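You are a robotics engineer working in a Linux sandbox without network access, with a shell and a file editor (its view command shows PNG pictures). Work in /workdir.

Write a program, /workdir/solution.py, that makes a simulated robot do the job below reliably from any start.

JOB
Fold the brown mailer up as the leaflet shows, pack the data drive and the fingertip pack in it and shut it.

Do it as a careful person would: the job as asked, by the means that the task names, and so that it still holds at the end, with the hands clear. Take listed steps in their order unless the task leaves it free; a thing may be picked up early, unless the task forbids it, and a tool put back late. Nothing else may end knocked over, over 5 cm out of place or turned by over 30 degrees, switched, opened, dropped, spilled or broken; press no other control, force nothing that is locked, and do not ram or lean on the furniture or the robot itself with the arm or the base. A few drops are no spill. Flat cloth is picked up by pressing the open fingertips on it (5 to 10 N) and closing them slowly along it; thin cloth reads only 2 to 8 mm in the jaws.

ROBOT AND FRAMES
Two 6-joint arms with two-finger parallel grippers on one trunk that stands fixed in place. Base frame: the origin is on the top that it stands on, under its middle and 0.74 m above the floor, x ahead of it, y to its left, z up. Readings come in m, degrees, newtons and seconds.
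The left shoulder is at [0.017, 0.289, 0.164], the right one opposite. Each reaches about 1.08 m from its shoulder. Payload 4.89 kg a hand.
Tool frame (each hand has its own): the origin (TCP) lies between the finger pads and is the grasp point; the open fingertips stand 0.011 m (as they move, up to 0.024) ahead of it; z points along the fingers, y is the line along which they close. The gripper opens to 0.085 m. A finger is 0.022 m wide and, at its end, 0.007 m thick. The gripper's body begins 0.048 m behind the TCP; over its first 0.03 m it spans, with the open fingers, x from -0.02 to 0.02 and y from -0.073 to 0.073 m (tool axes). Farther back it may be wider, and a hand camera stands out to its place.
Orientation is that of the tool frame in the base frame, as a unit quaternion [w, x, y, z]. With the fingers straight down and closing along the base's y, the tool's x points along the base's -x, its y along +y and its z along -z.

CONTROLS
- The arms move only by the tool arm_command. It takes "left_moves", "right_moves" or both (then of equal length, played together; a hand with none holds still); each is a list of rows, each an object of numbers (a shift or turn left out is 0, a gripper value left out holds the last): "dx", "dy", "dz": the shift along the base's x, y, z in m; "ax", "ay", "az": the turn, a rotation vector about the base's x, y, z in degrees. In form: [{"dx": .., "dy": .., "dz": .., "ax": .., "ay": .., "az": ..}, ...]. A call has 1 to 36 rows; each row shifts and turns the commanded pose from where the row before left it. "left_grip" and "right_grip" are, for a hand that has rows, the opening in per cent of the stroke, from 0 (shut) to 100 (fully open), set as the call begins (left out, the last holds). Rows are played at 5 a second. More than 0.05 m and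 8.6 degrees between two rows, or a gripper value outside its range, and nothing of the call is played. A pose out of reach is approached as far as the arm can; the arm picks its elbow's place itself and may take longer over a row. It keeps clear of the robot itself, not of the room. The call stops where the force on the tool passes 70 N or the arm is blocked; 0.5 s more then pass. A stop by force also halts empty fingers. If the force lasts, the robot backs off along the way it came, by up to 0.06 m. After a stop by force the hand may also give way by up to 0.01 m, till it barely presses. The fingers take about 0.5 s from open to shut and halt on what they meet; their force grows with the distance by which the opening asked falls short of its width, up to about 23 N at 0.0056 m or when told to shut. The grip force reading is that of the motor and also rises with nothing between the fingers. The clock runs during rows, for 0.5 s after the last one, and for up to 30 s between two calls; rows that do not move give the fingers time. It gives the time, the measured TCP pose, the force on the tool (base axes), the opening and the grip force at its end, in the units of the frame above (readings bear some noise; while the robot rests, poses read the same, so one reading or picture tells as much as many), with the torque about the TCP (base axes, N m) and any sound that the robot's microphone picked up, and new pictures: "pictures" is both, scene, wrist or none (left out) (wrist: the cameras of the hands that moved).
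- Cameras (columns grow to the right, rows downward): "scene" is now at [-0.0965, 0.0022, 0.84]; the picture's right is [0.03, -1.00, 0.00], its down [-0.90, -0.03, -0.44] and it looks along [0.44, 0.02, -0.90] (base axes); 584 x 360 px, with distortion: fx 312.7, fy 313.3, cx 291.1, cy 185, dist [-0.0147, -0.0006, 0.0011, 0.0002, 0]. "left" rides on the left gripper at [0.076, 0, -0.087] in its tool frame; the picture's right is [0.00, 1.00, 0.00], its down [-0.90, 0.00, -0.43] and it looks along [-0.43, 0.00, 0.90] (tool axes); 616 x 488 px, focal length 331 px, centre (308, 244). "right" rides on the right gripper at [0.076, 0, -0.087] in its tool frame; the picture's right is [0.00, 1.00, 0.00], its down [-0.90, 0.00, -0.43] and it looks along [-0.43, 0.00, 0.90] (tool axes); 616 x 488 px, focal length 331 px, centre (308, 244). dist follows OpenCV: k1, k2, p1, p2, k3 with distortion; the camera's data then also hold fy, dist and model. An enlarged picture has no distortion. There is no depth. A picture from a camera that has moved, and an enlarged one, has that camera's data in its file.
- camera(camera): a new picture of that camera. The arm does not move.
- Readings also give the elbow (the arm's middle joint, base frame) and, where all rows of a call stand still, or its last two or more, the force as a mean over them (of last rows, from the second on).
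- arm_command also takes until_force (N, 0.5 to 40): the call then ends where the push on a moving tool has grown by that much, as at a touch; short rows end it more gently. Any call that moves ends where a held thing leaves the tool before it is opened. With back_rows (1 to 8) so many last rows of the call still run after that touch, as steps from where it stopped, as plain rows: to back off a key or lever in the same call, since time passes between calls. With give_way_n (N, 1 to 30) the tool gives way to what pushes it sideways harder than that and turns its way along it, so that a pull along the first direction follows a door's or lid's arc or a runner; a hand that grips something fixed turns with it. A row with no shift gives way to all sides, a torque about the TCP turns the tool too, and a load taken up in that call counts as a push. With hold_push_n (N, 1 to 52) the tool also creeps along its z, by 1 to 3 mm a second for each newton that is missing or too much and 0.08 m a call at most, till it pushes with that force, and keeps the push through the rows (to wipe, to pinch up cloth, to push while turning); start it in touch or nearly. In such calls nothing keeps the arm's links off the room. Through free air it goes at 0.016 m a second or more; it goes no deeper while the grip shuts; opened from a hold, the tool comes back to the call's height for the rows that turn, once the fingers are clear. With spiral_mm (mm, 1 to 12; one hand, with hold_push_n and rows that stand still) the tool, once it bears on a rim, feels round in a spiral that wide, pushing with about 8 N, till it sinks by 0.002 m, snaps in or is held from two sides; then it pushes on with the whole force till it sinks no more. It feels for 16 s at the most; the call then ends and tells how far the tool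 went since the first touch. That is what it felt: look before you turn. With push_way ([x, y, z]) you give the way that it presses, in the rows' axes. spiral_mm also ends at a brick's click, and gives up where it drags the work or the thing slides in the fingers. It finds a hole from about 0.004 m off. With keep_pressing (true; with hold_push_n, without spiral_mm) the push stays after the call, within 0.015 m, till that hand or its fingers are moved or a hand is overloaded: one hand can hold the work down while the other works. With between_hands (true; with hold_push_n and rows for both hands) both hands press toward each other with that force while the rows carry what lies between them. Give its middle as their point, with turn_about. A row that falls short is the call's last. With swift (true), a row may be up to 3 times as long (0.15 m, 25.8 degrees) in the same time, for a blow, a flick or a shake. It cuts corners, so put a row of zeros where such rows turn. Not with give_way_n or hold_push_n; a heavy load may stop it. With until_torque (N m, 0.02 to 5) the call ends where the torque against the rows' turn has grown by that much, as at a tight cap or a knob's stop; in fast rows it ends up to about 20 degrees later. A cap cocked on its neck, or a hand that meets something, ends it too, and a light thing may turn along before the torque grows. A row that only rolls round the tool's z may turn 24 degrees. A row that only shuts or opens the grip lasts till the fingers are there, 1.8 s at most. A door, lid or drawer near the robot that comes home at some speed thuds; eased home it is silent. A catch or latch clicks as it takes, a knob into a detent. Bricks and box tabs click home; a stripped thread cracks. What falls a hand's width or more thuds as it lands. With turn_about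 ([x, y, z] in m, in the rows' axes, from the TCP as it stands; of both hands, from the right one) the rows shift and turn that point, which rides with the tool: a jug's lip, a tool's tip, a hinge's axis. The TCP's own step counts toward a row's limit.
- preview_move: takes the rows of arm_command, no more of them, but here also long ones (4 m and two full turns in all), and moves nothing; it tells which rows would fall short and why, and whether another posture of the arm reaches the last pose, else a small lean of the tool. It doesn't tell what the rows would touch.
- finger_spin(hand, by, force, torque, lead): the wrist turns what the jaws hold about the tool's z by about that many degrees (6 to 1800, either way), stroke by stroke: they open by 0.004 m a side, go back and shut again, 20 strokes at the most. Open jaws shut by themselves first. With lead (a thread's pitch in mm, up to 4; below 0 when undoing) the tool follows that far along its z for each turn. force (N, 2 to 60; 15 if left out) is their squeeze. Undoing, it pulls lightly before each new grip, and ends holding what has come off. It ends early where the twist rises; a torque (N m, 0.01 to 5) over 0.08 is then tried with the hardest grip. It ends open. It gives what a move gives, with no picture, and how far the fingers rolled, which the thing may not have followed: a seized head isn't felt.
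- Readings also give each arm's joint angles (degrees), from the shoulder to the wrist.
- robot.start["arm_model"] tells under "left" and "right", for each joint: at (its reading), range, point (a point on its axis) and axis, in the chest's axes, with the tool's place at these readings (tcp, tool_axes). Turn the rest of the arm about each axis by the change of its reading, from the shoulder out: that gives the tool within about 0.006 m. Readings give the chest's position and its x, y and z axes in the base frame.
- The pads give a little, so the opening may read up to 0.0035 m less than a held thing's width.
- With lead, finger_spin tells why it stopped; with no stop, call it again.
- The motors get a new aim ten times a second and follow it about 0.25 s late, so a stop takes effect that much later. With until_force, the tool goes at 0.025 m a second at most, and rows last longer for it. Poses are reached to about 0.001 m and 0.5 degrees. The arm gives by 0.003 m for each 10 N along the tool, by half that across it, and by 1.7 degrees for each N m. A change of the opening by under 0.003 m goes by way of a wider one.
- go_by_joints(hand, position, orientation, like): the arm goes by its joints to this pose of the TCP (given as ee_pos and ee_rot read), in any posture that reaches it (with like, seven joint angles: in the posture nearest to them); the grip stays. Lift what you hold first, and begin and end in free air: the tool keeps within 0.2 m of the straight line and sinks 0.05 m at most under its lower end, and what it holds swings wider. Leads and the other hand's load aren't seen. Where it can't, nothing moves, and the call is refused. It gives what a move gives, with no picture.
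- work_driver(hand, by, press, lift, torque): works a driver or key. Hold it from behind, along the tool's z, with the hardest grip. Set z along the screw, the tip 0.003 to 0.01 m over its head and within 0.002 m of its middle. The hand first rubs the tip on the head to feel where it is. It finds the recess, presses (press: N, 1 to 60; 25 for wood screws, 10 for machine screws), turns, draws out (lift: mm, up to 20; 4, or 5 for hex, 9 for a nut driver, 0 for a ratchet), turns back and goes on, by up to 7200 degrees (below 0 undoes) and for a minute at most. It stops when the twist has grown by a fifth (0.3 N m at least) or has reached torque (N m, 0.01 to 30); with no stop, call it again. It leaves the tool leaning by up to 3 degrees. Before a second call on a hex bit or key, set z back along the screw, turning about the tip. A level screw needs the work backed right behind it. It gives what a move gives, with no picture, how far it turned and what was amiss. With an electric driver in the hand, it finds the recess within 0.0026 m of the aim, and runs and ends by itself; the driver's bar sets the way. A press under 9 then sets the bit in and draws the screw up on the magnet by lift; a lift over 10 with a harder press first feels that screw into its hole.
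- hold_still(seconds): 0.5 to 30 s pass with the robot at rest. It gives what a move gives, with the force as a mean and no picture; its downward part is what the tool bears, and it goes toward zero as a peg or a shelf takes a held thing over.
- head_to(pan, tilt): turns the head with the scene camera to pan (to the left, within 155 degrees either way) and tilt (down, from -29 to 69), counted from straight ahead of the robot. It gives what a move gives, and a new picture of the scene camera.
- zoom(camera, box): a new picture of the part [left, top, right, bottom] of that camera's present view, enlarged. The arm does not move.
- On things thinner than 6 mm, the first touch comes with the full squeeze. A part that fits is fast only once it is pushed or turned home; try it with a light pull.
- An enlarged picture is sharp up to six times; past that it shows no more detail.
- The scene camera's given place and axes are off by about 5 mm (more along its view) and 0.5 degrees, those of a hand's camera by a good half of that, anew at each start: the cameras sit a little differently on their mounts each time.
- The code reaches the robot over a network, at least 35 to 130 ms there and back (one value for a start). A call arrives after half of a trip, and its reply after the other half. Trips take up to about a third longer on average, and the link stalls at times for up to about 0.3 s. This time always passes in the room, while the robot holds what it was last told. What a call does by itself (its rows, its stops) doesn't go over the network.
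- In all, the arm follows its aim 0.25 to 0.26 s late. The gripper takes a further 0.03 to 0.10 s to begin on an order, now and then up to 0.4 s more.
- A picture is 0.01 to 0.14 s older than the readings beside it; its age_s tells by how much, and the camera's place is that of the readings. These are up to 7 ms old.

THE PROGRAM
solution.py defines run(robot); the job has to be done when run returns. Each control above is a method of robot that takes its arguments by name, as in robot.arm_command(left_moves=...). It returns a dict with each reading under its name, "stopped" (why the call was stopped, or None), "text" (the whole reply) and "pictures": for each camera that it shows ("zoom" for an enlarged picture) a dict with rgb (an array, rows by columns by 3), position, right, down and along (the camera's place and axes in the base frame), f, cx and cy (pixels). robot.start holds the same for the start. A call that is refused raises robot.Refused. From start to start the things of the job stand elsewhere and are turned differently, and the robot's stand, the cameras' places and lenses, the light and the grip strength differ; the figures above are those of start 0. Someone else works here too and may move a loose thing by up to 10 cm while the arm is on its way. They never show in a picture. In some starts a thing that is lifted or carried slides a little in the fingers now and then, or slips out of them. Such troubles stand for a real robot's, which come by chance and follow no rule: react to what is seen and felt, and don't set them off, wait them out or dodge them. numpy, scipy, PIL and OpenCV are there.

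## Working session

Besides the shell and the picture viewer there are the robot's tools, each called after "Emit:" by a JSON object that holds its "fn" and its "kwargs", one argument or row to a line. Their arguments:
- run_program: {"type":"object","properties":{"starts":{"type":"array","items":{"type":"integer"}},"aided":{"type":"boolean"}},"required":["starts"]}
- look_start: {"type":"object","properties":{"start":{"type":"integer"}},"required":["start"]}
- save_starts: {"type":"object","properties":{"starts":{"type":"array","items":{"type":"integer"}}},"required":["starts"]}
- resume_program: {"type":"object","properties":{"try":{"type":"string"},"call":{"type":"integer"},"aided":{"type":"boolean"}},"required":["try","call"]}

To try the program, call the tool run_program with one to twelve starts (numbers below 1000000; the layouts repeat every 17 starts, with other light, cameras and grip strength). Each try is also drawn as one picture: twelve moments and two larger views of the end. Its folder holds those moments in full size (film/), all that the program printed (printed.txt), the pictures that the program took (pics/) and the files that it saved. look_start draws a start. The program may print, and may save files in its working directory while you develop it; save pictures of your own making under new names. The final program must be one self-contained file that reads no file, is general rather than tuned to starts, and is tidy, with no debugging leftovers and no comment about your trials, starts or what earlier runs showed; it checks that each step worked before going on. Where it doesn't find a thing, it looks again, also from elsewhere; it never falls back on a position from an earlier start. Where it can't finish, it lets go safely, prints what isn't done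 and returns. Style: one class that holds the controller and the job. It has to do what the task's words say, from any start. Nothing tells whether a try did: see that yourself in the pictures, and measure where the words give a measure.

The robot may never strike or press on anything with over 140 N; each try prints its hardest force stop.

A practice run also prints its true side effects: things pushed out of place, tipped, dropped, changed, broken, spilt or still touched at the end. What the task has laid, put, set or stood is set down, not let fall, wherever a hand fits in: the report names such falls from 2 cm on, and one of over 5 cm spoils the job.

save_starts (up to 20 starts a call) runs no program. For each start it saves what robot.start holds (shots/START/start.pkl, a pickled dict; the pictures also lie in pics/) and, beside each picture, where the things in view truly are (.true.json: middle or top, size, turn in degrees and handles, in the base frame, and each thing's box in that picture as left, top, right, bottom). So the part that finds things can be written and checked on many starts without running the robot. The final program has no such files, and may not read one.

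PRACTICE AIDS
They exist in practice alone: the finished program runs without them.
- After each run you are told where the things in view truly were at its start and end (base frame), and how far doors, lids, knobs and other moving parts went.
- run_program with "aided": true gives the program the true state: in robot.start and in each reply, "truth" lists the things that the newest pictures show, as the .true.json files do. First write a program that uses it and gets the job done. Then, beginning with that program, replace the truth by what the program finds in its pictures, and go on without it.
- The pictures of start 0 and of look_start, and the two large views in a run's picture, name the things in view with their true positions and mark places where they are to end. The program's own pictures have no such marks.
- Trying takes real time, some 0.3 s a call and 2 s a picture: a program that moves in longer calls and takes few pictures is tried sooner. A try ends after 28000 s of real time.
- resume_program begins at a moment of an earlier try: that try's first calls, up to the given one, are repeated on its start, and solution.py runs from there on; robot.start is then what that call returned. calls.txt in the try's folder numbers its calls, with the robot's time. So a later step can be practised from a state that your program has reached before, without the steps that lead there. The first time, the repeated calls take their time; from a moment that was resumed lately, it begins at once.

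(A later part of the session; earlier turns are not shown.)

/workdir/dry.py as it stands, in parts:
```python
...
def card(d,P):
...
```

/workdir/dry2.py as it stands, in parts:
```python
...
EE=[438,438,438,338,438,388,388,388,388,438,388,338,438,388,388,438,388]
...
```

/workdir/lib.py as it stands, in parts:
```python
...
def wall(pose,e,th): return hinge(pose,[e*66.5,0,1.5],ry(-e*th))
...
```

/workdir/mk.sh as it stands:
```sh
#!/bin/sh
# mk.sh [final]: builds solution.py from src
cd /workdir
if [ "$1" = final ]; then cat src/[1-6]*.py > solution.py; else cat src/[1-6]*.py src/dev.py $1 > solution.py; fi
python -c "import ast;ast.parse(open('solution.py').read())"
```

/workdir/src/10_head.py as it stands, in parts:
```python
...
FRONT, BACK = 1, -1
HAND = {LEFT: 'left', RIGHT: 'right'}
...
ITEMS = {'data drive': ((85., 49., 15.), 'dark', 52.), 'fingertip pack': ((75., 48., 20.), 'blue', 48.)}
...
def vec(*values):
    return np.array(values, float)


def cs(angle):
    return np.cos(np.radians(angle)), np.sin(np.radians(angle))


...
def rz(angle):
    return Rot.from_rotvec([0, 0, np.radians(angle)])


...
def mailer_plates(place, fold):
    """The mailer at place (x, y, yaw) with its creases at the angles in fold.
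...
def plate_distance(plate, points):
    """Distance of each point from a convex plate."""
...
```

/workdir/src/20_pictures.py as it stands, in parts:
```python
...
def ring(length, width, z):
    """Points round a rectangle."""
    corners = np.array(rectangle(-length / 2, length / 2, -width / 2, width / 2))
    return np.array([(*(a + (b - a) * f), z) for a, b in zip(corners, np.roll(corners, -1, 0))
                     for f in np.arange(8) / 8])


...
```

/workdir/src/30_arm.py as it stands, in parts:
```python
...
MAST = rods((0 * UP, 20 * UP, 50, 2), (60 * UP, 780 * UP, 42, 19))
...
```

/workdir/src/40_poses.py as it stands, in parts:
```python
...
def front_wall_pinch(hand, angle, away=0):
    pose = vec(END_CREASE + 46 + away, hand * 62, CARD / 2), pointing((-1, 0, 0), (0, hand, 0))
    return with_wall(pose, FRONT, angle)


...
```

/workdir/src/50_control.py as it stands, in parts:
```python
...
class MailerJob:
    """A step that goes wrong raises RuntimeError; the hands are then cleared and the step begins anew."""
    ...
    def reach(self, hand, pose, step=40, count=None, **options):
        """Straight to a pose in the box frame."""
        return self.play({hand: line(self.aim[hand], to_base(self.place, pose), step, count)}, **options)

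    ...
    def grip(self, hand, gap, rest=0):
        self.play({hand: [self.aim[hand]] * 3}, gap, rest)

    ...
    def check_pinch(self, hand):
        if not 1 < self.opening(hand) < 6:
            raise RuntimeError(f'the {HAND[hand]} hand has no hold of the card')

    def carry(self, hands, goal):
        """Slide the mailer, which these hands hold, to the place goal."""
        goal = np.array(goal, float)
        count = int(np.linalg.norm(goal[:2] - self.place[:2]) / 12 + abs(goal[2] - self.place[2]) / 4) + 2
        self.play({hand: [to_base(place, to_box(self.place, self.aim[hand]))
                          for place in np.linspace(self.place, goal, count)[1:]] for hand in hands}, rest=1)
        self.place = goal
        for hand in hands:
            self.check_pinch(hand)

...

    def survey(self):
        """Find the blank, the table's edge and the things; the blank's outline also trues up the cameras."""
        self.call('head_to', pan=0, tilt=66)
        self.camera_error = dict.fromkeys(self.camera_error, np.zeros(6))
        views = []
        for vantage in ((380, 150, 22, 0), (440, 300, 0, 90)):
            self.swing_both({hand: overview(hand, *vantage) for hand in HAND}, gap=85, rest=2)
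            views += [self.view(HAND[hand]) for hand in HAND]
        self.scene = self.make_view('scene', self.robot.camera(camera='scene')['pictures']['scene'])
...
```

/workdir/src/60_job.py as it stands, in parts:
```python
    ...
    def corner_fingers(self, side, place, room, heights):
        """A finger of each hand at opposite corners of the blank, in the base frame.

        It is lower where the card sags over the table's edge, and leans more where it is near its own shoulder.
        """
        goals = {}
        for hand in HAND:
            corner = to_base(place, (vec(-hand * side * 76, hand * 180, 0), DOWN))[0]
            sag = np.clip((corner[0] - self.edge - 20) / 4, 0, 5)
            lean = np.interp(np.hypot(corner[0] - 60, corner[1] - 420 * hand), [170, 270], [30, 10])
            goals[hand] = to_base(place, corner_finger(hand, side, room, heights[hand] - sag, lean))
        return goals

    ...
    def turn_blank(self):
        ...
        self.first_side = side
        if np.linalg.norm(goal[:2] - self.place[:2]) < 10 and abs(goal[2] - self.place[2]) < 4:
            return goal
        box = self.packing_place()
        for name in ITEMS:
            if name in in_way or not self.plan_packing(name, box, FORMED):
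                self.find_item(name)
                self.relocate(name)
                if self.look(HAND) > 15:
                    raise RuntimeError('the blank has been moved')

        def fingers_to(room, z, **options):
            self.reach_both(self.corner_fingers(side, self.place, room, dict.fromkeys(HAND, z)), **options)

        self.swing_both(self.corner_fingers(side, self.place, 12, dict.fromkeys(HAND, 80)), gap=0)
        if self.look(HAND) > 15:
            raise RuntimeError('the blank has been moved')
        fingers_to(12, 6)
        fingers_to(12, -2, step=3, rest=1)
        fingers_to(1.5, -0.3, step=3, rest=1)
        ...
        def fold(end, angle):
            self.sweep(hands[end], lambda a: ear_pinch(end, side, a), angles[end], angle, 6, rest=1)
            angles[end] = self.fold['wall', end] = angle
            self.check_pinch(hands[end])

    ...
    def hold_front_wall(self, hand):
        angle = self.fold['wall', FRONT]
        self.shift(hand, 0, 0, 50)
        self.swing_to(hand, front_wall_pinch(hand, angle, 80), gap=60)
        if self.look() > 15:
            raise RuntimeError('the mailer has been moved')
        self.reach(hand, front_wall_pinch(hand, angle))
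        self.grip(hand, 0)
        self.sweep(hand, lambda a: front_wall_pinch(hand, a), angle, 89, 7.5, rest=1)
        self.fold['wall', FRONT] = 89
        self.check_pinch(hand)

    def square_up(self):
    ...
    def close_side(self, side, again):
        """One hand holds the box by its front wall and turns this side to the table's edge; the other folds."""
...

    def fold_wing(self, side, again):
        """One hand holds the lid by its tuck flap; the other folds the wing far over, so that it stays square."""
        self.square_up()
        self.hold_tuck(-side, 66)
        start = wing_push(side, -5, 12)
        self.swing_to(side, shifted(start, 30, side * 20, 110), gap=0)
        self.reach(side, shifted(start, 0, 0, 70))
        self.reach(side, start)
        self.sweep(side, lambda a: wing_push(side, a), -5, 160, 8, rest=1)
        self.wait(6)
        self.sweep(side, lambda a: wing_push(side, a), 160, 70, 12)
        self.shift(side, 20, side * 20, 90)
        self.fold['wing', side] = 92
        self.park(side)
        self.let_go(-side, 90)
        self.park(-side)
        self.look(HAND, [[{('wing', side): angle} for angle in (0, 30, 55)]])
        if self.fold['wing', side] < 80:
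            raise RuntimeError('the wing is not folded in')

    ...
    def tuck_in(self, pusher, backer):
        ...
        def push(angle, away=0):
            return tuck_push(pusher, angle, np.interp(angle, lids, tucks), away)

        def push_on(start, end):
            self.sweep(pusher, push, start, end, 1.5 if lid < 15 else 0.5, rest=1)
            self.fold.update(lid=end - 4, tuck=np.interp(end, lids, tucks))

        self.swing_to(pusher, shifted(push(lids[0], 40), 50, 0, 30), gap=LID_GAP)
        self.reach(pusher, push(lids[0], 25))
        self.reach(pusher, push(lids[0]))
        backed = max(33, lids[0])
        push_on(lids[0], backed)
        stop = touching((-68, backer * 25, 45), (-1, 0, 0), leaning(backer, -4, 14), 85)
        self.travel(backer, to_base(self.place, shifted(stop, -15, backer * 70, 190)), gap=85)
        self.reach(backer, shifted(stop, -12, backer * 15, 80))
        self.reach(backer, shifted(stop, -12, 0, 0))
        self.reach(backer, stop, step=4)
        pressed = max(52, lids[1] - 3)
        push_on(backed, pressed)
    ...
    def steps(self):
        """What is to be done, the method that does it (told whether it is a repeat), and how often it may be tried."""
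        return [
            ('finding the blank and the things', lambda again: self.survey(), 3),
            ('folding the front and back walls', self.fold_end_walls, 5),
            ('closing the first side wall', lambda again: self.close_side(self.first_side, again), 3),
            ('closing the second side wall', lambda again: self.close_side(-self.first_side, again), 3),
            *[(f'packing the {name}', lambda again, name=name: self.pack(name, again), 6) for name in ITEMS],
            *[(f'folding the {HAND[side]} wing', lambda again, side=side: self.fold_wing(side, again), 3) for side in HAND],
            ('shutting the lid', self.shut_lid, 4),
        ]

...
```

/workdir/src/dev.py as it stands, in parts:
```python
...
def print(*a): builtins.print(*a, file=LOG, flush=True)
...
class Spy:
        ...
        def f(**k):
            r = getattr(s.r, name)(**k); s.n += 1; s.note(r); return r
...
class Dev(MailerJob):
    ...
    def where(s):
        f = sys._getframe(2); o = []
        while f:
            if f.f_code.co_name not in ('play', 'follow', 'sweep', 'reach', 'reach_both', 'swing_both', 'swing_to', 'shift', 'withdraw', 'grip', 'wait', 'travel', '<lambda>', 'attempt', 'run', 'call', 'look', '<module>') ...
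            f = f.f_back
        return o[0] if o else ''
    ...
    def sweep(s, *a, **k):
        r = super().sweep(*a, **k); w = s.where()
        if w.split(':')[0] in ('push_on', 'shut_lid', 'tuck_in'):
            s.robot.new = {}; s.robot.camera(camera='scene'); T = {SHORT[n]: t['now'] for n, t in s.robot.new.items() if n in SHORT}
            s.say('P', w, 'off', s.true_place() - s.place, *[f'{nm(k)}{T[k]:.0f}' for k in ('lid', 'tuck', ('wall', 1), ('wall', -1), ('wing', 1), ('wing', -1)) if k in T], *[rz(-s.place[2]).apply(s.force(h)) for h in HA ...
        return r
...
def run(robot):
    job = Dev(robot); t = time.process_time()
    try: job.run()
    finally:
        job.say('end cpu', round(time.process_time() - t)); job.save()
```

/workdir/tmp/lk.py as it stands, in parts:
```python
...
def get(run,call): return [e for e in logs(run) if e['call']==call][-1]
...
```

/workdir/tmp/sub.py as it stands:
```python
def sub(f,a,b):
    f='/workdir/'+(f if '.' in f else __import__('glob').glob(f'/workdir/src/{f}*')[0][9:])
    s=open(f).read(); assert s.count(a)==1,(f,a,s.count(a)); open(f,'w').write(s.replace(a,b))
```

View /workdir/runs/043_start41/film.png

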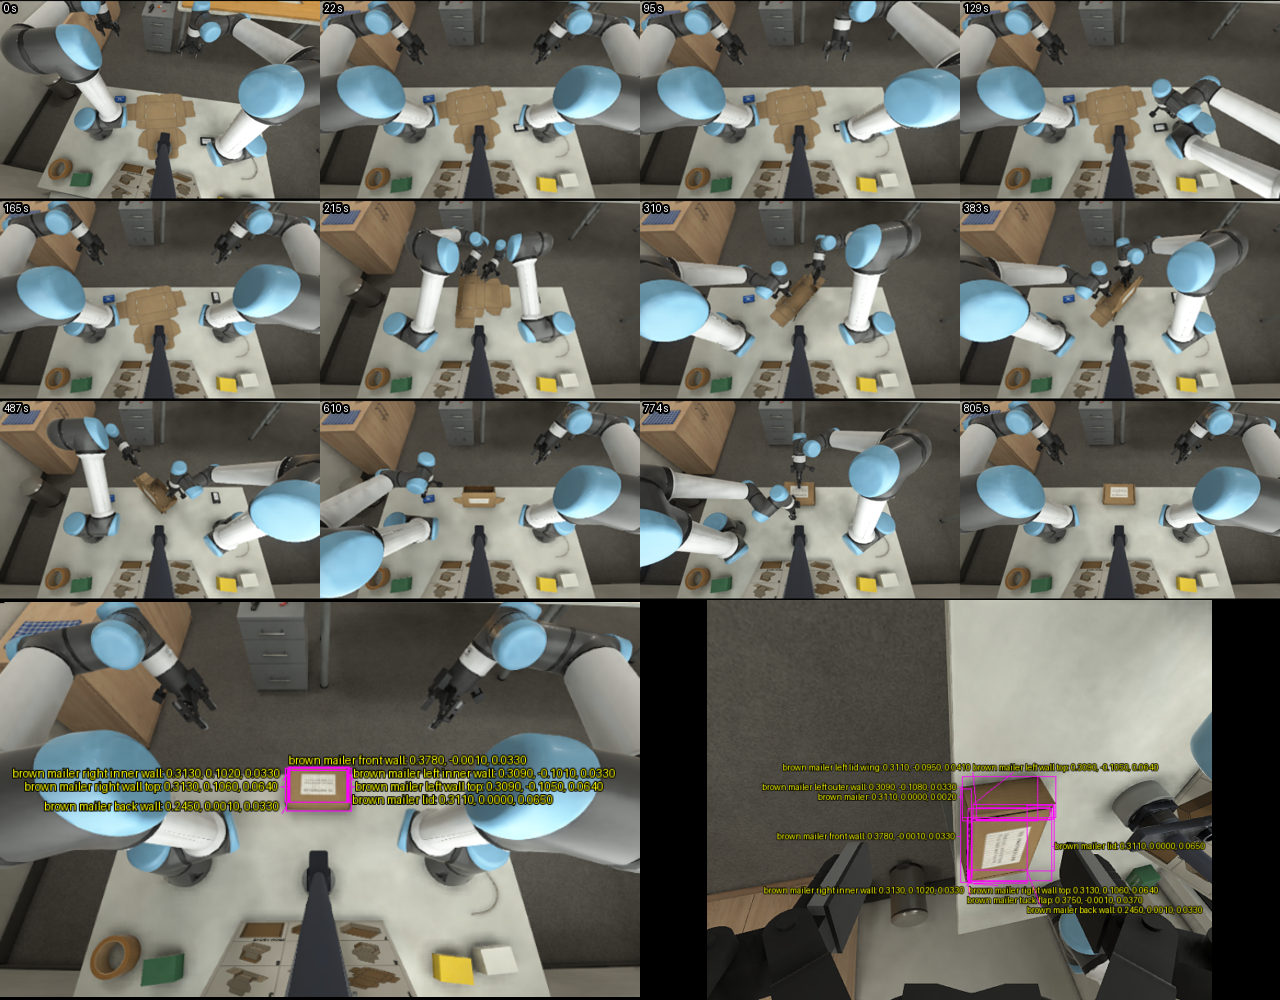

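```bash
cd /workdir && cp -r src src_043 && python - <<'EOF'
exec(open('tmp/sub.py').read())
sub('50','''    def carry(self, hands, goal):''','''    def pinch(self, hand, pose):
        """Feel the way in along the fingers to a pose in the box frame, and shut the jaws on the card."""
        if self.reach(hand, pose, until_force=8):
            raise RuntimeError(f'the {HAND[hand]} hand meets the card too early')
        self.grip(hand, 0, rest=1)
        self.check_pinch(hand)

    def carry(self, hands, goal):''')
sub('50','''    def survey(self):''','''    def check_place(self, hands=()):
        if self.look(hands) > 15:
            raise RuntimeError('the mailer is not where it was')

    def survey(self):''')
sub('60','''                if self.look(HAND) > 15:
                    raise RuntimeError('the blank has been moved')

''','''                self.check_place(HAND)

''')
sub('60','''        if self.look(HAND) > 15:
            raise RuntimeError('the blank has been moved')
''','''        self.check_place(HAND)
''')
sub('60','''        for hand in HAND:
            self.check_pinch(hand)
        for end, seconds''','''        for hand in HAND:
            self.check_pinch(hand)
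        self.check_place()
        for end, seconds''')
sub('60','''        if self.look() > 15:
            raise RuntimeError('the mailer has been moved')
        self.reach(hand, front_wall_pinch(hand, angle))
        self.grip(hand, 0)
        self.sweep(hand, lambda a: front_wall_pinch(hand, a), angle, 89, 7.5, rest=1)
        self.fold['wall', FRONT] = 89
        self.check_pinch(hand)
''','''        self.check_place()
        self.pinch(hand, front_wall_pinch(hand, angle))
        self.sweep(hand, lambda a: front_wall_pinch(hand, a), angle, 89, 7.5, rest=1)
        self.fold['wall', FRONT] = 89
        self.check_place()
''')
sub('60','''        if self.look() > 15:
            raise RuntimeError('the mailer has been moved')
        self.reach(hand, pinch)
        self.grip(hand, 0, rest=1)
        self.check_pinch(hand)
''','''        self.check_place()
        self.pinch(hand, pinch)
        self.check_place()
''')
sub('60','''        self.reach(pusher, push(lids[0], 25))
''','''        self.reach(pusher, push(lids[0], 25))
        self.check_place([backer])
''')
sub('60','def fold_wing(self, side, again):','def fold_wing(self, side):')
sub('60','self.fold_wing(side, again), 3)','self.fold_wing(side), 4)')
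sub('60','self.close_side(self.first_side, again), 3)','self.close_side(self.first_side, again), 4)')
sub('60','self.close_side(-self.first_side, again), 3)','self.close_side(-self.first_side, again), 4)')
sub('60','self.shut_lid, 4)','self.shut_lid, 5)')
sub('src/dev.py',"'call', 'look', '<module>'","'call', 'look', 'check_place', '<module>'")
EOF
cat > dry3.py <<'EOF'
"""random layouts with one random disturbance: python dry3.py from to"""
exec(open('dry2.py').read().split("if __name__")[0])
import io,contextlib
class D3(Dry):
    def attempt(s,t,step,n): return MailerJob.attempt(s,t,step,min(n,3))
    def look(s,*a,**k):
        if all(s.gap[h]>0 for h in HAND) or not s.fold.get(('wall',1)):
            s.k-=1
            if s.k==0:
                while True:
                    a_,r=s.rng.uniform(0,360),s.rng.uniform(30,100); d=vec(*(r*np.array(cs(a_))),s.rng.uniform(-15,15)); p=s.place+d
                    pl=mailer_plates(p,s.fold)
                    if p[0]<s.edge-45 and min((plate_distance(q,MAST[:2,:3])-50).min() for q in pl.values())>0: break
                s.place=p; s.notes.append(f'MOVED to {p} in '+[f.name for f in traceback.extract_stack() if f.filename=='job' and f.name!='check_place'][-1]); return 50
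        return 0
def layout(seed):
    rng=np.random.default_rng(seed); i=int(rng.integers(17)); E=EE[i]
    while True:
        p=vec(E-rng.uniform(125,175),np.clip(rng.normal(0,80),-180,180),rng.uniform(-30,30)); pl=mailer_plates(p,{})
        if min((plate_distance(q,MAST[:1,:3])-50).min() for q in pl.values())>-200: break
    items=[]
    for n,sg in zip(ITEMS,(-1,1)):
        while True:
            q=vec(rng.uniform(40,E-95),p[1]+sg*rng.uniform(250,420),rng.uniform(-180,180)); rim=rz(q[2]).apply(ring(*ITEMS[n][0][:2],2))+vec(*q[:2],0)
            if min(plate_distance(x,rim).min() for x in pl.values())>15 and np.hypot(rim[:,0]-60,rim[:,1]-420*sg).min()>100: break
        items.append(q)
    j=D3(i,items,p); j.rng=rng; j.k=int(rng.integers(1,26)); return j
if __name__=='__main__':
  for seed in range(int(sys.argv[1]),int(sys.argv[2])):
    t0=time.time(); j=layout(seed); p=j.place.copy(); it=[x.copy() for x in j.items.values()]
    with contextlib.redirect_stdout(io.StringIO()) as o: j.run()
    msg=[l for l in o.getvalue().split('\n') if l and 'not where it was' not in l and 'is folded' not in l]
    bad={w:sorted(b-{'left hits tuck','right hits tuck'} if 'fold_wing' in w else b) for w,b in j.bad.items()}; bad={w:b for w,b in bad.items() if b}; wall=[(m,w) for w,m in j.wall.items() if m<20]
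    print(seed,'BAD' if msg or bad or wall else 'ok',j.edge,p,*it,'; '.join(j.notes) if msg or bad or wall else '',f'cpu {time.time()-t0:.0f}',*sorted(set(msg)),bad or '',wall or '',flush=True)
EOF
./mk.sh; (python dry3.py 0 30 > tmp/r_a.txt 2>&1 &); (python dry3.py 30 60 > tmp/r_b.txt 2>&1 &)
```

```text
(no output)
```

Emit:
{"fn": "run_program", "kwargs": {
  "starts": [50,56,60,62,63,55,51,52],
  "aided": true
}}

```text
start 50: the program ran to its end; ended at 798 s after 356 calls; force stops 0; side effects: none; picture: runs/044_start50/film.png
truly, at the start (base frame, m): brown mailer middle [0.255, -0.044, 0.002], turned 102.0 degrees; data drive middle [0.276, -0.39, 0.008], turned 60.0 degrees; brown mailer inside top [0.251, -0.045, 0.003], turned 102.0 degrees; fingertip pack middle [0.19, 0.277, 0.01], turned -52.0 degrees; brown mailer right front ear middle [0.321, 0.108, 0.002], turned to -0.0 degrees (shut 90.0, open 0.0); brown mailer front wall middle [0.351, -0.023, 0.002], turned to 0.0 degrees (shut 90.0, open 0.0); brown mailer right outer wall middle [0.225, 0.093, 0.002], turned to 0.0 degrees (shut 90.0, open 0.0); brown mailer right wall top middle [0.218, 0.127, 0.002], turned to 0.0 degrees (shut 90.0, open 0.0); brown mailer left inner wall middle [0.3, -0.248, 0.002], turned to 0.0 degrees (shut 90.0, open 0.0); brown mailer right inner wall middle [0.211, 0.16, 0.002], turned to 0.0 degrees (shut 90.0, open 0.0); brown mailer left front ear middle [0.378, -0.155, 0.002], turned to -0.0 degrees (shut 90.0, open 0.0); brown mailer left wall top middle [0.293, -0.215, 0.002], turned to 0.0 degrees (shut 90.0, open 0.0); brown mailer left outer wall middle [0.285, -0.181, 0.002], turned to 0.0 degrees (shut 90.0, open 0.0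)
truly, at the end (base frame, m): brown mailer middle [0.316, 0.003, 0.002], turned 89.0 degrees; brown mailer right wall top middle [0.317, 0.108, 0.064], turned to 92.3 degrees (shut 90.0, open 0.0); brown mailer left wall top middle [0.315, -0.102, 0.064], turned to 92.4 degrees (shut 90.0, open 0.0); brown mailer right outer wall middle [0.317, 0.112, 0.033], turned to 89.6 degrees (shut 90.0, open 0.0); brown mailer right lid wing middle [0.317, 0.1, 0.039], turned to 90.0 degrees (shut 90.0, open 0.0); brown mailer right inner wall middle [0.317, 0.104, 0.033], turned to 87.0 degrees (shut 90.0, open 0.0); brown mailer left outer wall middle [0.315, -0.105, 0.033], turned to 89.6 degrees (shut 90.0, open 0.0); brown mailer left lid wing middle [0.315, -0.093, 0.039], turned to 91.8 degrees (shut 90.0, open 0.0); brown mailer left inner wall middle [0.315, -0.098, 0.033], turned to 86.9 degrees (shut 90.0, open 0.0); brown mailer lid middle [0.316, 0.003, 0.062], turned to 90.7 degrees (shut 90.0, open 0.0); brown mailer front wall middle [0.383, 0.002, 0.033], turned to 88.6 degrees (shut 90.0, open 0.0); brown mailer tuck flap middle [0.38, 0.002, 0.032], turned to 88.9 degrees (shut 90.0, open 0.0); brown mailer back wall middle [0.25, 0.004, 0.033], turned to 91.2 degrees (shut 90.0, open 0.0)
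truly, parts that move: brown mailer right front ear turns from 90 (shut) to 0 (open) degrees: -0 at the start, -0 to 152.3 on the way, 89.6 at the end; brown mailer front wall turns from 90 (shut) to 0 (open) degrees: 0 at the start, 0 to 134.4 on the way, 88.6 at the end; brown mailer right outer wall turns from 90 (shut) to 0 (open) degrees: 0 at the start, -1.1 to 90.4 on the way, 89.6 at the end; brown mailer right wall top turns from 90 (shut) to 0 (open) degrees: 0 at the start, 0 to 99 on the way, 92.3 at the end; brown mailer left inner wall turns from 90 (shut) to 0 (open) degrees: 0 at the start, 0 to 108.8 on the way, 86.9 at the end; brown mailer right inner wall turns from 90 (shut) to 0 (open) degrees: 0 at the start, 0 to 109.2 on the way, 87 at the end; brown mailer left front ear turns from 90 (shut) to 0 (open) degrees: -0 at the start, -4.9 to 148.9 on the way, 89.6 at the end; brown mailer left wall top turns from 90 (shut) to 0 (open) degrees: 0 at the start, -0.1 to 99.2 on the way, 92.4 at the end

start 56: the program ran to its end; ended at 684 s after 310 calls; force stops 0; side effects: none; picture: runs/044_start56/film.png
truly, at the start (base frame, m): brown mailer middle [0.227, 0.051, 0.002], turned 108.0 degrees; data drive middle [0.226, -0.377, 0.008], turned 58.0 degrees; brown mailer inside top [0.223, 0.05, 0.003], turned 108.0 degrees; fingertip pack middle [0.206, 0.379, 0.01], turned 145.0 degrees; brown mailer left front ear middle [0.361, -0.048, 0.002], turned to -0.0 degrees (shut 90.0, open 0.0); brown mailer left inner wall middle [0.291, -0.148, 0.002], turned to 0.0 degrees (shut 90.0, open 0.0); brown mailer left wall top middle [0.281, -0.115, 0.002], turned to 0.0 degrees (shut 90.0, open 0.0); brown mailer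 left outer wall middle [0.27, -0.082, 0.002], turned to 0.0 degrees (shut 90.0, open 0.0); brown mailer front wall middle [0.32, 0.081, 0.002], turned to 0.0 degrees (shut 90.0, open 0.0); brown mailer right front ear middle [0.278, 0.209, 0.002], turned to -0.0 degrees (shut 90.0, open 0.0)
truly, at the end (base frame, m): brown mailer middle [0.315, 0.001, 0.002], turned 90.0 degrees; brown mailer right wall top middle [0.315, 0.106, 0.065], turned to 90.7 degrees (shut 90.0, open 0.0); brown mailer left wall top middle [0.314, -0.104, 0.065], turned to 89.4 degrees (shut 90.0, open 0.0); brown mailer right outer wall middle [0.315, 0.109, 0.033], turned to 89.6 degrees (shut 90.0, open 0.0); brown mailer left outer wall middle [0.314, -0.108, 0.033], turned to 89.6 degrees (shut 90.0, open 0.0); brown mailer right lid wing middle [0.316, 0.097, 0.04], turned to 92.0 degrees (shut 90.0, open 0.0); brown mailer left lid wing middle [0.315, -0.095, 0.04], turned to 91.7 degrees (shut 90.0, open 0.0); brown mailer right inner wall middle [0.315, 0.102, 0.033], turned to 88.6 degrees (shut 90.0, open 0.0); brown mailer left inner wall middle [0.314, -0.1, 0.034], turned to 89.9 degrees (shut 90.0, open 0.0); brown mailer lid middle [0.314, 0.001, 0.064], turned to 89.4 degrees (shut 90.0, open 0.0); brown mailer tuck flap middle [0.379, 0.001, 0.035], turned to 90.2 degrees (shut 90.0, open 0.0); brown mailer front wall middle [0.382, 0.001, 0.033], turned to 88.6 degrees (shut 90.0, open 0.0); brown mailer back wall middle [0.249, 0.001, 0.033], turned to 91.2 degrees (shut 90.0, open 0.0)
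truly, parts that move: brown mailer left front ear turns from 90 (shut) to 0 (open) degrees: -0 at the start, -2.9 to 148.5 on the way, 89.6 at the end; brown mailer left inner wall turns from 90 (shut) to 0 (open) degrees: 0 at the start, 0 to 108.5 on the way, 89.9 at the end; brown mailer left wall top turns from 90 (shut) to 0 (open) degrees: 0 at the start, -0.3 to 99.1 on the way, 89.4 at the end; brown mailer left outer wall turns from 90 (shut) to 0 (open) degrees: 0 at the start, -3.9 to 90.4 on the way, 89.6 at the end; brown mailer front wall turns from 90 (shut) to 0 (open) degrees: 0 at the start, -0.1 to 134.4 on the way, 88.6 at the end; brown mailer right front ear turns from 90 (shut) to 0 (open) degrees: -0 at the start, -0.1 to 151.5 on the way, 89.6 at the end; brown mailer right outer wall turns from 90 (shut) to 0 (open) degrees: 0 at the start, -1 to 90.3 on the way, 89.6 at the end; brown mailer left back ear turns from 90 (shut) to 0 (open) degrees: 0 at the start, -34.7 to 148.5 on the way, 89.6 at the end

start 60: the program ran to its end; ended at 775 s after 355 calls; force stops 0; side effects: none; picture: runs/044_start60/film.png
truly, at the start (base frame, m): brown mailer middle [0.278, -0.025, 0.002], turned 79.0 degrees; brown mailer inside top [0.274, -0.024, 0.003], turned 79.0 degrees; fingertip pack middle [0.127, 0.248, 0.01], turned -178.0 degrees; brown mailer right front ear middle [0.398, 0.09, 0.002], turned to -0.0 degrees (shut 90.0, open 0.0); brown mailer front wall middle [0.374, -0.043, 0.002], turned to 0.0 degrees (shut 90.0, open 0.0); brown mailer right inner wall middle [0.316, 0.181, 0.002], turned to 0.0 degrees (shut 90.0, open 0.0); brown mailer right wall top middle [0.31, 0.147, 0.002], turned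 to 0.0 degrees (shut 90.0, open 0.0); brown mailer right outer wall middle [0.304, 0.113, 0.002], turned to 0.0 degrees (shut 90.0, open 0.0)
truly, at the end (base frame, m): brown mailer middle [0.361, 0.0, 0.002], turned 89.0 degrees; brown mailer right wall top middle [0.363, 0.105, 0.065], turned to 88.7 degrees (shut 90.0, open 0.0); brown mailer left wall top middle [0.358, -0.105, 0.065], turned to 88.8 degrees (shut 90.0, open 0.0); brown mailer right outer wall middle [0.363, 0.108, 0.033], turned to 89.6 degrees (shut 90.0, open 0.0); brown mailer left outer wall middle [0.358, -0.109, 0.033], turned to 89.6 degrees (shut 90.0, open 0.0); brown mailer right lid wing middle [0.363, 0.097, 0.039], turned to 89.5 degrees (shut 90.0, open 0.0); brown mailer right inner wall middle [0.363, 0.101, 0.034], turned to 90.6 degrees (shut 90.0, open 0.0); brown mailer left lid wing middle [0.359, -0.096, 0.039], turned to 92.1 degrees (shut 90.0, open 0.0); brown mailer left inner wall middle [0.359, -0.101, 0.034], turned to 90.6 degrees (shut 90.0, open 0.0); brown mailer lid middle [0.36, 0.0, 0.063], turned to 90.3 degrees (shut 90.0, open 0.0); brown mailer tuck flap middle [0.425, -0.001, 0.033], turned to 89.3 degrees (shut 90.0, open 0.0); brown mailer front wall middle [0.428, -0.001, 0.033], turned to 88.7 degrees (shut 90.0, open 0.0); brown mailer back wall middle [0.295, 0.001, 0.033], turned to 91.2 degrees (shut 90.0, open 0.0)
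truly, parts that move: brown mailer right front ear turns from 90 (shut) to 0 (open) degrees: -0 at the start, -0.3 to 146.7 on the way, 89.6 at the end; brown mailer front wall turns from 90 (shut) to 0 (open) degrees: 0 at the start, 0 to 134.6 on the way, 88.7 at the end; brown mailer right inner wall turns from 90 (shut) to 0 (open) degrees: 0 at the start, 0 to 107.7 on the way, 90.6 at the end; brown mailer right wall top turns from 90 (shut) to 0 (open) degrees: 0 at the start, -1 to 98.2 on the way, 88.7 at the end; brown mailer right outer wall turns from 90 (shut) to 0 (open) degrees: 0 at the start, -2 to 90.4 on the way, 89.6 at the end; brown mailer left front ear turns from 90 (shut) to 0 (open) degrees: -0 at the start, -2.3 to 146.7 on the way, 89.6 at the end; brown mailer left outer wall turns from 90 (shut) to 0 (open) degrees: 0 at the start, -4.8 to 90.4 on the way, 89.6 at the end; brown mailer left wall top turns from 90 (shut) to 0 (open) degrees: 0 at the start, -0.4 to 97.8 on the way, 88.8 at the end

start 62: the program ran to its end; ended at 745 s after 337 calls; force stops 0; side effects: none; picture: runs/044_start62/film.png
truly, at the start (base frame, m): brown mailer middle [0.17, -0.001, 0.002], turned 79.0 degrees; data drive middle [0.241, -0.348, 0.008], turned 160.0 degrees; brown mailer inside top [0.166, 0.0, 0.003], turned 79.0 degrees; fingertip pack middle [0.04, 0.245, 0.01], turned 109.0 degrees; brown mailer right front ear middle [0.291, 0.112, 0.002], turned to -0.0 degrees (shut 90.0, open 0.0); brown mailer front wall middle [0.266, -0.02, 0.002], turned to 0.0 degrees (shut 90.0, open 0.0); brown mailer right wall top middle [0.204, 0.17, 0.002], turned to 0.0 degrees (shut 90.0, open 0.0); brown mailer right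 inner wall middle [0.211, 0.204, 0.002], turned to 0.0 degrees (shut 90.0, open 0.0); brown mailer right outer wall middle [0.197, 0.136, 0.002], turned to 0.0 degrees (shut 90.0, open 0.0)
truly, at the end (base frame, m): brown mailer middle [0.267, 0.0, 0.002], turned 90.0 degrees; brown mailer left wall top middle [0.268, -0.105, 0.064], turned to 93.4 degrees (shut 90.0, open 0.0); brown mailer right wall top middle [0.266, 0.105, 0.064], turned to 94.0 degrees (shut 90.0, open 0.0); brown mailer left outer wall middle [0.268, -0.108, 0.033], turned to 89.6 degrees (shut 90.0, open 0.0); brown mailer right outer wall middle [0.266, 0.109, 0.033], turned to 89.6 degrees (shut 90.0, open 0.0); brown mailer left lid wing middle [0.269, -0.095, 0.04], turned to 93.7 degrees (shut 90.0, open 0.0); brown mailer left inner wall middle [0.268, -0.101, 0.033], turned to 85.9 degrees (shut 90.0, open 0.0); brown mailer right lid wing middle [0.267, 0.095, 0.04], turned to 95.0 degrees (shut 90.0, open 0.0); brown mailer right inner wall middle [0.266, 0.101, 0.033], turned to 85.4 degrees (shut 90.0, open 0.0); brown mailer front wall middle [0.335, 0.001, 0.033], turned to 87.9 degrees (shut 90.0, open 0.0); brown mailer tuck flap middle [0.331, 0.001, 0.034], turned to 89.9 degrees (shut 90.0, open 0.0); brown mailer lid middle [0.267, 0.0, 0.063], turned to 89.7 degrees (shut 90.0, open 0.0)
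truly, parts that move: brown mailer right front ear turns from 90 (shut) to 0 (open) degrees: -0 at the start, -2.8 to 157.4 on the way, 89.6 at the end; brown mailer front wall turns from 90 (shut) to 0 (open) degrees: 0 at the start, 0 to 134.1 on the way, 87.9 at the end; brown mailer right wall top turns from 90 (shut) to 0 (open) degrees: 0 at the start, 0 to 98.7 on the way, 94 at the end; brown mailer right inner wall turns from 90 (shut) to 0 (open) degrees: 0 at the start, 0 to 109 on the way, 85.4 at the end; brown mailer right outer wall turns from 90 (shut) to 0 (open) degrees: 0 at the start, -3.1 to 90.4 on the way, 89.6 at the end; brown mailer left front ear turns from 90 (shut) to 0 (open) degrees: -0 at the start, -0 to 149.9 on the way, 89.6 at the end; brown mailer left outer wall turns from 90 (shut) to 0 (open) degrees: 0 at the start, -0.4 to 90.4 on the way, 89.6 at the end; brown mailer left wall top turns from 90 (shut) to 0 (open) degrees: 0 at the start, 0 to 98 on the way, 93.4 at the end

start 63: the program ran to its end; ended at 835 s after 393 calls; force stops 0; side effects: none; picture: runs/044_start63/film.png
truly, at the start (base frame, m): brown mailer middle [0.277, -0.054, 0.002], turned 100.0 degrees; data drive middle [0.153, -0.307, 0.008], turned -16.0 degrees; brown mailer inside top [0.273, -0.055, 0.003], turned 100.0 degrees; fingertip pack middle [0.187, 0.296, 0.01], turned 29.0 degrees; brown mailer right front ear middle [0.348, 0.096, 0.002], turned to -0.0 degrees (shut 90.0, open 0.0); brown mailer front wall middle [0.374, -0.036, 0.002], turned to 0.0 degrees (shut 90.0, open 0.0); brown mailer right outer wall middle [0.252, 0.084, 0.002], turned to 0.0 degrees (shut 90.0, open 0.0); brown mailer right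 wall top middle [0.246, 0.118, 0.002], turned to 0.0 degrees (shut 90.0, open 0.0); brown mailer right inner wall middle [0.24, 0.152, 0.002], turned to 0.0 degrees (shut 90.0, open 0.0); brown mailer left front ear middle [0.397, -0.169, 0.002], turned to -0.0 degrees (shut 90.0, open 0.0)
truly, at the end (base frame, m): brown mailer middle [0.363, 0.0, 0.002], turned 89.0 degrees; brown mailer right wall top middle [0.364, 0.105, 0.065], turned to 90.2 degrees (shut 90.0, open 0.0); brown mailer left wall top middle [0.362, -0.106, 0.064], turned to 94.4 degrees (shut 90.0, open 0.0); brown mailer right outer wall middle [0.364, 0.108, 0.033], turned to 89.6 degrees (shut 90.0, open 0.0); brown mailer left outer wall middle [0.362, -0.109, 0.033], turned to 89.6 degrees (shut 90.0, open 0.0); brown mailer right lid wing middle [0.365, 0.096, 0.04], turned to 91.6 degrees (shut 90.0, open 0.0); brown mailer left lid wing middle [0.363, -0.097, 0.04], turned to 92.1 degrees (shut 90.0, open 0.0); brown mailer right inner wall middle [0.364, 0.101, 0.033], turned to 89.1 degrees (shut 90.0, open 0.0); brown mailer left inner wall middle [0.362, -0.102, 0.033], turned to 84.9 degrees (shut 90.0, open 0.0); brown mailer lid middle [0.363, 0.0, 0.063], turned to 89.8 degrees (shut 90.0, open 0.0); brown mailer tuck flap middle [0.427, -0.001, 0.034], turned to 89.8 degrees (shut 90.0, open 0.0); brown mailer front wall middle [0.43, -0.001, 0.033], turned to 88.7 degrees (shut 90.0, open 0.0); brown mailer back wall middle [0.297, 0.0, 0.033], turned to 91.2 degrees (shut 90.0, open 0.0)
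truly, parts that move: brown mailer right front ear turns from 90 (shut) to 0 (open) degrees: -0 at the start, -3.2 to 154.3 on the way, 89.6 at the end; brown mailer front wall turns from 90 (shut) to 0 (open) degrees: 0 at the start, 0 to 134.3 on the way, 88.7 at the end; brown mailer right outer wall turns from 90 (shut) to 0 (open) degrees: 0 at the start, -2.1 to 90.4 on the way, 89.6 at the end; brown mailer right wall top turns from 90 (shut) to 0 (open) degrees: 0 at the start, -0.1 to 98.9 on the way, 90.2 at the end; brown mailer right inner wall turns from 90 (shut) to 0 (open) degrees: 0 at the start, 0 to 109.1 on the way, 89.1 at the end; brown mailer left front ear turns from 90 (shut) to 0 (open) degrees: -0 at the start, -0 to 151.2 on the way, 89.6 at the end; brown mailer left outer wall turns from 90 (shut) to 0 (open) degrees: 0 at the start, -1.3 to 90.4 on the way, 89.6 at the end; brown mailer left wall top turns from 90 (shut) to 0 (open) degrees: 0 at the start, 0 to 98 on the way, 94.4 at the end

start 55: the program ran to its end; ended at 736 s after 343 calls; force stops 0; side effects: none; picture: runs/044_start55/film.png
truly, at the start (base frame, m): brown mailer middle [0.297, 0.178, 0.002], turned 60.0 degrees; data drive middle [0.06, -0.16, 0.008], turned 110.0 degrees; brown mailer inside top [0.293, 0.18, 0.003], turned 60.0 degrees; fingertip pack middle [0.237, 0.571, 0.01], turned -157.0 degrees; brown mailer front wall middle [0.381, 0.129, 0.002], turned to 0.0 degrees (shut 90.0, open 0.0); brown mailer left front ear middle [0.313, 0.013, 0.002], turned to -0.0 degrees (shut 90.0, open 0.0); brown mailer right front ear middle [0.448, 0.246, 0.002], turned to -0.0 degrees (shut 90.0, open 0.0)
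truly, at the end (base frame, m): brown mailer middle [0.367, -0.002, 0.002], turned 89.0 degrees; brown mailer left wall top middle [0.365, -0.107, 0.064], turned to 94.6 degrees (shut 90.0, open 0.0); brown mailer right wall top middle [0.369, 0.103, 0.064], turned to 93.0 degrees (shut 90.0, open 0.0); brown mailer left outer wall middle [0.365, -0.111, 0.033], turned to 89.6 degrees (shut 90.0, open 0.0); brown mailer right outer wall middle [0.369, 0.106, 0.033], turned to 89.6 degrees (shut 90.0, open 0.0); brown mailer left lid wing middle [0.366, -0.098, 0.04], turned to 92.2 degrees (shut 90.0, open 0.0); brown mailer right lid wing middle [0.369, 0.094, 0.04], turned to 91.9 degrees (shut 90.0, open 0.0); brown mailer left inner wall middle [0.365, -0.104, 0.033], turned to 84.7 degrees (shut 90.0, open 0.0); brown mailer right inner wall middle [0.368, 0.099, 0.033], turned to 86.3 degrees (shut 90.0, open 0.0); brown mailer lid middle [0.367, -0.002, 0.063], turned to 89.8 degrees (shut 90.0, open 0.0); brown mailer tuck flap middle [0.431, -0.003, 0.034], turned to 89.8 degrees (shut 90.0, open 0.0); brown mailer front wall middle [0.434, -0.003, 0.033], turned to 88.7 degrees (shut 90.0, open 0.0); brown mailer back wall middle [0.301, -0.001, 0.033], turned to 91.2 degrees (shut 90.0, open 0.0)
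truly, parts that move: brown mailer front wall turns from 90 (shut) to 0 (open) degrees: 0 at the start, -0.9 to 134.3 on the way, 88.7 at the end; brown mailer left front ear turns from 90 (shut) to 0 (open) degrees: -0 at the start, -0.1 to 145.9 on the way, 89.6 at the end; brown mailer right front ear turns from 90 (shut) to 0 (open) degrees: -0 at the start, -4 to 152.2 on the way, 89.6 at the end; brown mailer right outer wall turns from 90 (shut) to 0 (open) degrees: 0 at the start, -3 to 90.4 on the way, 89.6 at the end; brown mailer right wall top turns from 90 (shut) to 0 (open) degrees: 0 at the start, 0 to 98.8 on the way, 93 at the end; brown mailer left outer wall turns from 90 (shut) to 0 (open) degrees: 0 at the start, -0.5 to 90.4 on the way, 89.6 at the end; brown mailer back wall turns from 90 (shut) to 0 (open) degrees: -0 at the start, -0 to 150.6 on the way, 91.2 at the end; brown mailer right inner wall turns from 90 (shut) to 0 (open) degrees: 0 at the start, 0 to 108.5 on the way, 86.3 at the end

start 51: the program ran to its end; ended at 723 s after 335 calls; force stops 0; side effects: none; picture: runs/044_start51/film.png
truly, at the start (base frame, m): brown mailer middle [0.309, -0.043, 0.002], turned 115.0 degrees; data drive middle [0.298, -0.397, 0.008], turned 86.0 degrees; brown mailer inside top [0.305, -0.045, 0.003], turned 115.0 degrees; fingertip pack middle [0.193, 0.295, 0.01], turned -58.0 degrees; brown mailer left inner wall middle [0.398, -0.232, 0.002], turned to 0.0 degrees (shut 90.0, open 0.0); brown mailer left front ear middle [0.454, -0.124, 0.002], turned to -0.0 degrees (shut 90.0, open 0.0); brown mailer left wall top middle [0.383, -0.201, 0.002], turned to 0.0 degrees (shut 90.0, open 0.0); brown mailer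 right front ear middle [0.338, 0.12, 0.002], turned to -0.0 degrees (shut 90.0, open 0.0); brown mailer front wall middle [0.397, -0.001, 0.002], turned to 0.0 degrees (shut 90.0, open 0.0); brown mailer left outer wall middle [0.368, -0.17, 0.002], turned to 0.0 degrees (shut 90.0, open 0.0)
truly, at the end (base frame, m): brown mailer middle [0.366, 0.002, 0.002], turned 90.0 degrees; brown mailer right wall top middle [0.366, 0.107, 0.064], turned to 92.5 degrees (shut 90.0, open 0.0); brown mailer left wall top middle [0.365, -0.103, 0.065], turned to 89.0 degrees (shut 90.0, open 0.0); brown mailer right outer wall middle [0.366, 0.11, 0.033], turned to 89.6 degrees (shut 90.0, open 0.0); brown mailer left outer wall middle [0.365, -0.107, 0.033], turned to 89.6 degrees (shut 90.0, open 0.0); brown mailer right lid wing middle [0.367, 0.098, 0.04], turned to 91.9 degrees (shut 90.0, open 0.0); brown mailer right inner wall middle [0.366, 0.103, 0.033], turned to 86.9 degrees (shut 90.0, open 0.0); brown mailer left lid wing middle [0.366, -0.094, 0.04], turned to 92.2 degrees (shut 90.0, open 0.0); brown mailer left inner wall middle [0.365, -0.099, 0.034], turned to 90.4 degrees (shut 90.0, open 0.0); brown mailer lid middle [0.365, 0.002, 0.064], turned to 89.5 degrees (shut 90.0, open 0.0); brown mailer tuck flap middle [0.43, 0.002, 0.035], turned to 90.0 degrees (shut 90.0, open 0.0); brown mailer front wall middle [0.433, 0.002, 0.033], turned to 88.4 degrees (shut 90.0, open 0.0); brown mailer back wall middle [0.3, 0.002, 0.033], turned to 91.2 degrees (shut 90.0, open 0.0)
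truly, parts that move: brown mailer left inner wall turns from 90 (shut) to 0 (open) degrees: 0 at the start, 0 to 108.8 on the way, 90.4 at the end; brown mailer left front ear turns from 90 (shut) to 0 (open) degrees: -0 at the start, -4.6 to 153.3 on the way, 89.6 at the end; brown mailer left wall top turns from 90 (shut) to 0 (open) degrees: 0 at the start, 0 to 98.1 on the way, 89 at the end; brown mailer right front ear turns from 90 (shut) to 0 (open) degrees: -0 at the start, -0 to 149.8 on the way, 89.6 at the end; brown mailer front wall turns from 90 (shut) to 0 (open) degrees: 0 at the start, -0.6 to 134 on the way, 88.4 at the end; brown mailer left outer wall turns from 90 (shut) to 0 (open) degrees: 0 at the start, -2.4 to 90.4 on the way, 89.6 at the end; brown mailer left back ear turns from 90 (shut) to 0 (open) degrees: 0 at the start, -29.1 to 143.6 on the way, 89.6 at the end; brown mailer right outer wall turns from 90 (shut) to 0 (open) degrees: 0 at the start, -0.4 to 90.4 on the way, 89.6 at the end

start 52: the program ran to its end; ended at 764 s after 362 calls; force stops 1, the hardest at 70 N; side effects: none; picture: runs/044_start52/film.png
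truly, at the start (base frame, m): brown mailer middle [0.269, 0.109, 0.002], turned 76.0 degrees; data drive middle [0.294, -0.283, 0.008], turned 77.0 degrees; brown mailer inside top [0.265, 0.109, 0.003], turned 76.0 degrees; fingertip pack middle [0.216, 0.434, 0.01], turned -118.0 degrees; brown mailer left front ear middle [0.33, -0.046, 0.002], turned to -0.0 degrees (shut 90.0, open 0.0); brown mailer front wall middle [0.364, 0.085, 0.002], turned to 0.0 degrees (shut 90.0, open 0.0); brown mailer right front ear middle [0.396, 0.215, 0.002], turned to -0.0 degrees (shut 90.0, open 0.0)
truly, at the end (base frame, m): brown mailer middle [0.371, 0.004, 0.002], turned 89.0 degrees; brown mailer right wall top middle [0.373, 0.109, 0.064], turned to 93.6 degrees (shut 90.0, open 0.0); brown mailer left wall top middle [0.368, -0.102, 0.064], turned to 94.5 degrees (shut 90.0, open 0.0); brown mailer right outer wall middle [0.373, 0.112, 0.033], turned to 89.6 degrees (shut 90.0, open 0.0); brown mailer right lid wing middle [0.374, 0.1, 0.04], turned to 91.4 degrees (shut 90.0, open 0.0); brown mailer right inner wall middle [0.373, 0.105, 0.033], turned to 85.7 degrees (shut 90.0, open 0.0); brown mailer left outer wall middle [0.368, -0.105, 0.033], turned to 89.6 degrees (shut 90.0, open 0.0); brown mailer left lid wing middle [0.369, -0.092, 0.04], turned to 92.5 degrees (shut 90.0, open 0.0); brown mailer left inner wall middle [0.368, -0.098, 0.033], turned to 84.8 degrees (shut 90.0, open 0.0); brown mailer lid middle [0.37, 0.004, 0.064], turned to 89.5 degrees (shut 90.0, open 0.0); brown mailer tuck flap middle [0.435, 0.002, 0.035], turned to 90.1 degrees (shut 90.0, open 0.0); brown mailer front wall middle [0.438, 0.002, 0.033], turned to 88.8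 degrees (shut 90.0, open 0.0); brown mailer back wall middle [0.305, 0.005, 0.033], turned to 91.2 degrees (shut 90.0, open 0.0)
truly, parts that move: brown mailer left front ear turns from 90 (shut) to 0 (open) degrees: -0 at the start, -0.4 to 152.6 on the way, 89.6 at the end; brown mailer front wall turns from 90 (shut) to 0 (open) degrees: 0 at the start, 0 to 134.4 on the way, 88.8 at the end; brown mailer right front ear turns from 90 (shut) to 0 (open) degrees: -0 at the start, -4 to 155.3 on the way, 89.6 at the end; brown mailer right outer wall turns from 90 (shut) to 0 (open) degrees: 0 at the start, -2.9 to 90.4 on the way, 89.6 at the end; brown mailer right wall top turns from 90 (shut) to 0 (open) degrees: 0 at the start, 0 to 99.3 on the way, 93.6 at the end; brown mailer left inner wall turns from 90 (shut) to 0 (open) degrees: 0 at the start, 0 to 108.4 on the way, 84.8 at the end; brown mailer right inner wall turns from 90 (shut) to 0 (open) degrees: 0 at the start, 0 to 108.4 on the way, 85.7 at the end; brown mailer left wall top turns from 90 (shut) to 0 (open) degrees: 0 at the start, 0 to 98.4 on the way, 94.5 at the end
```

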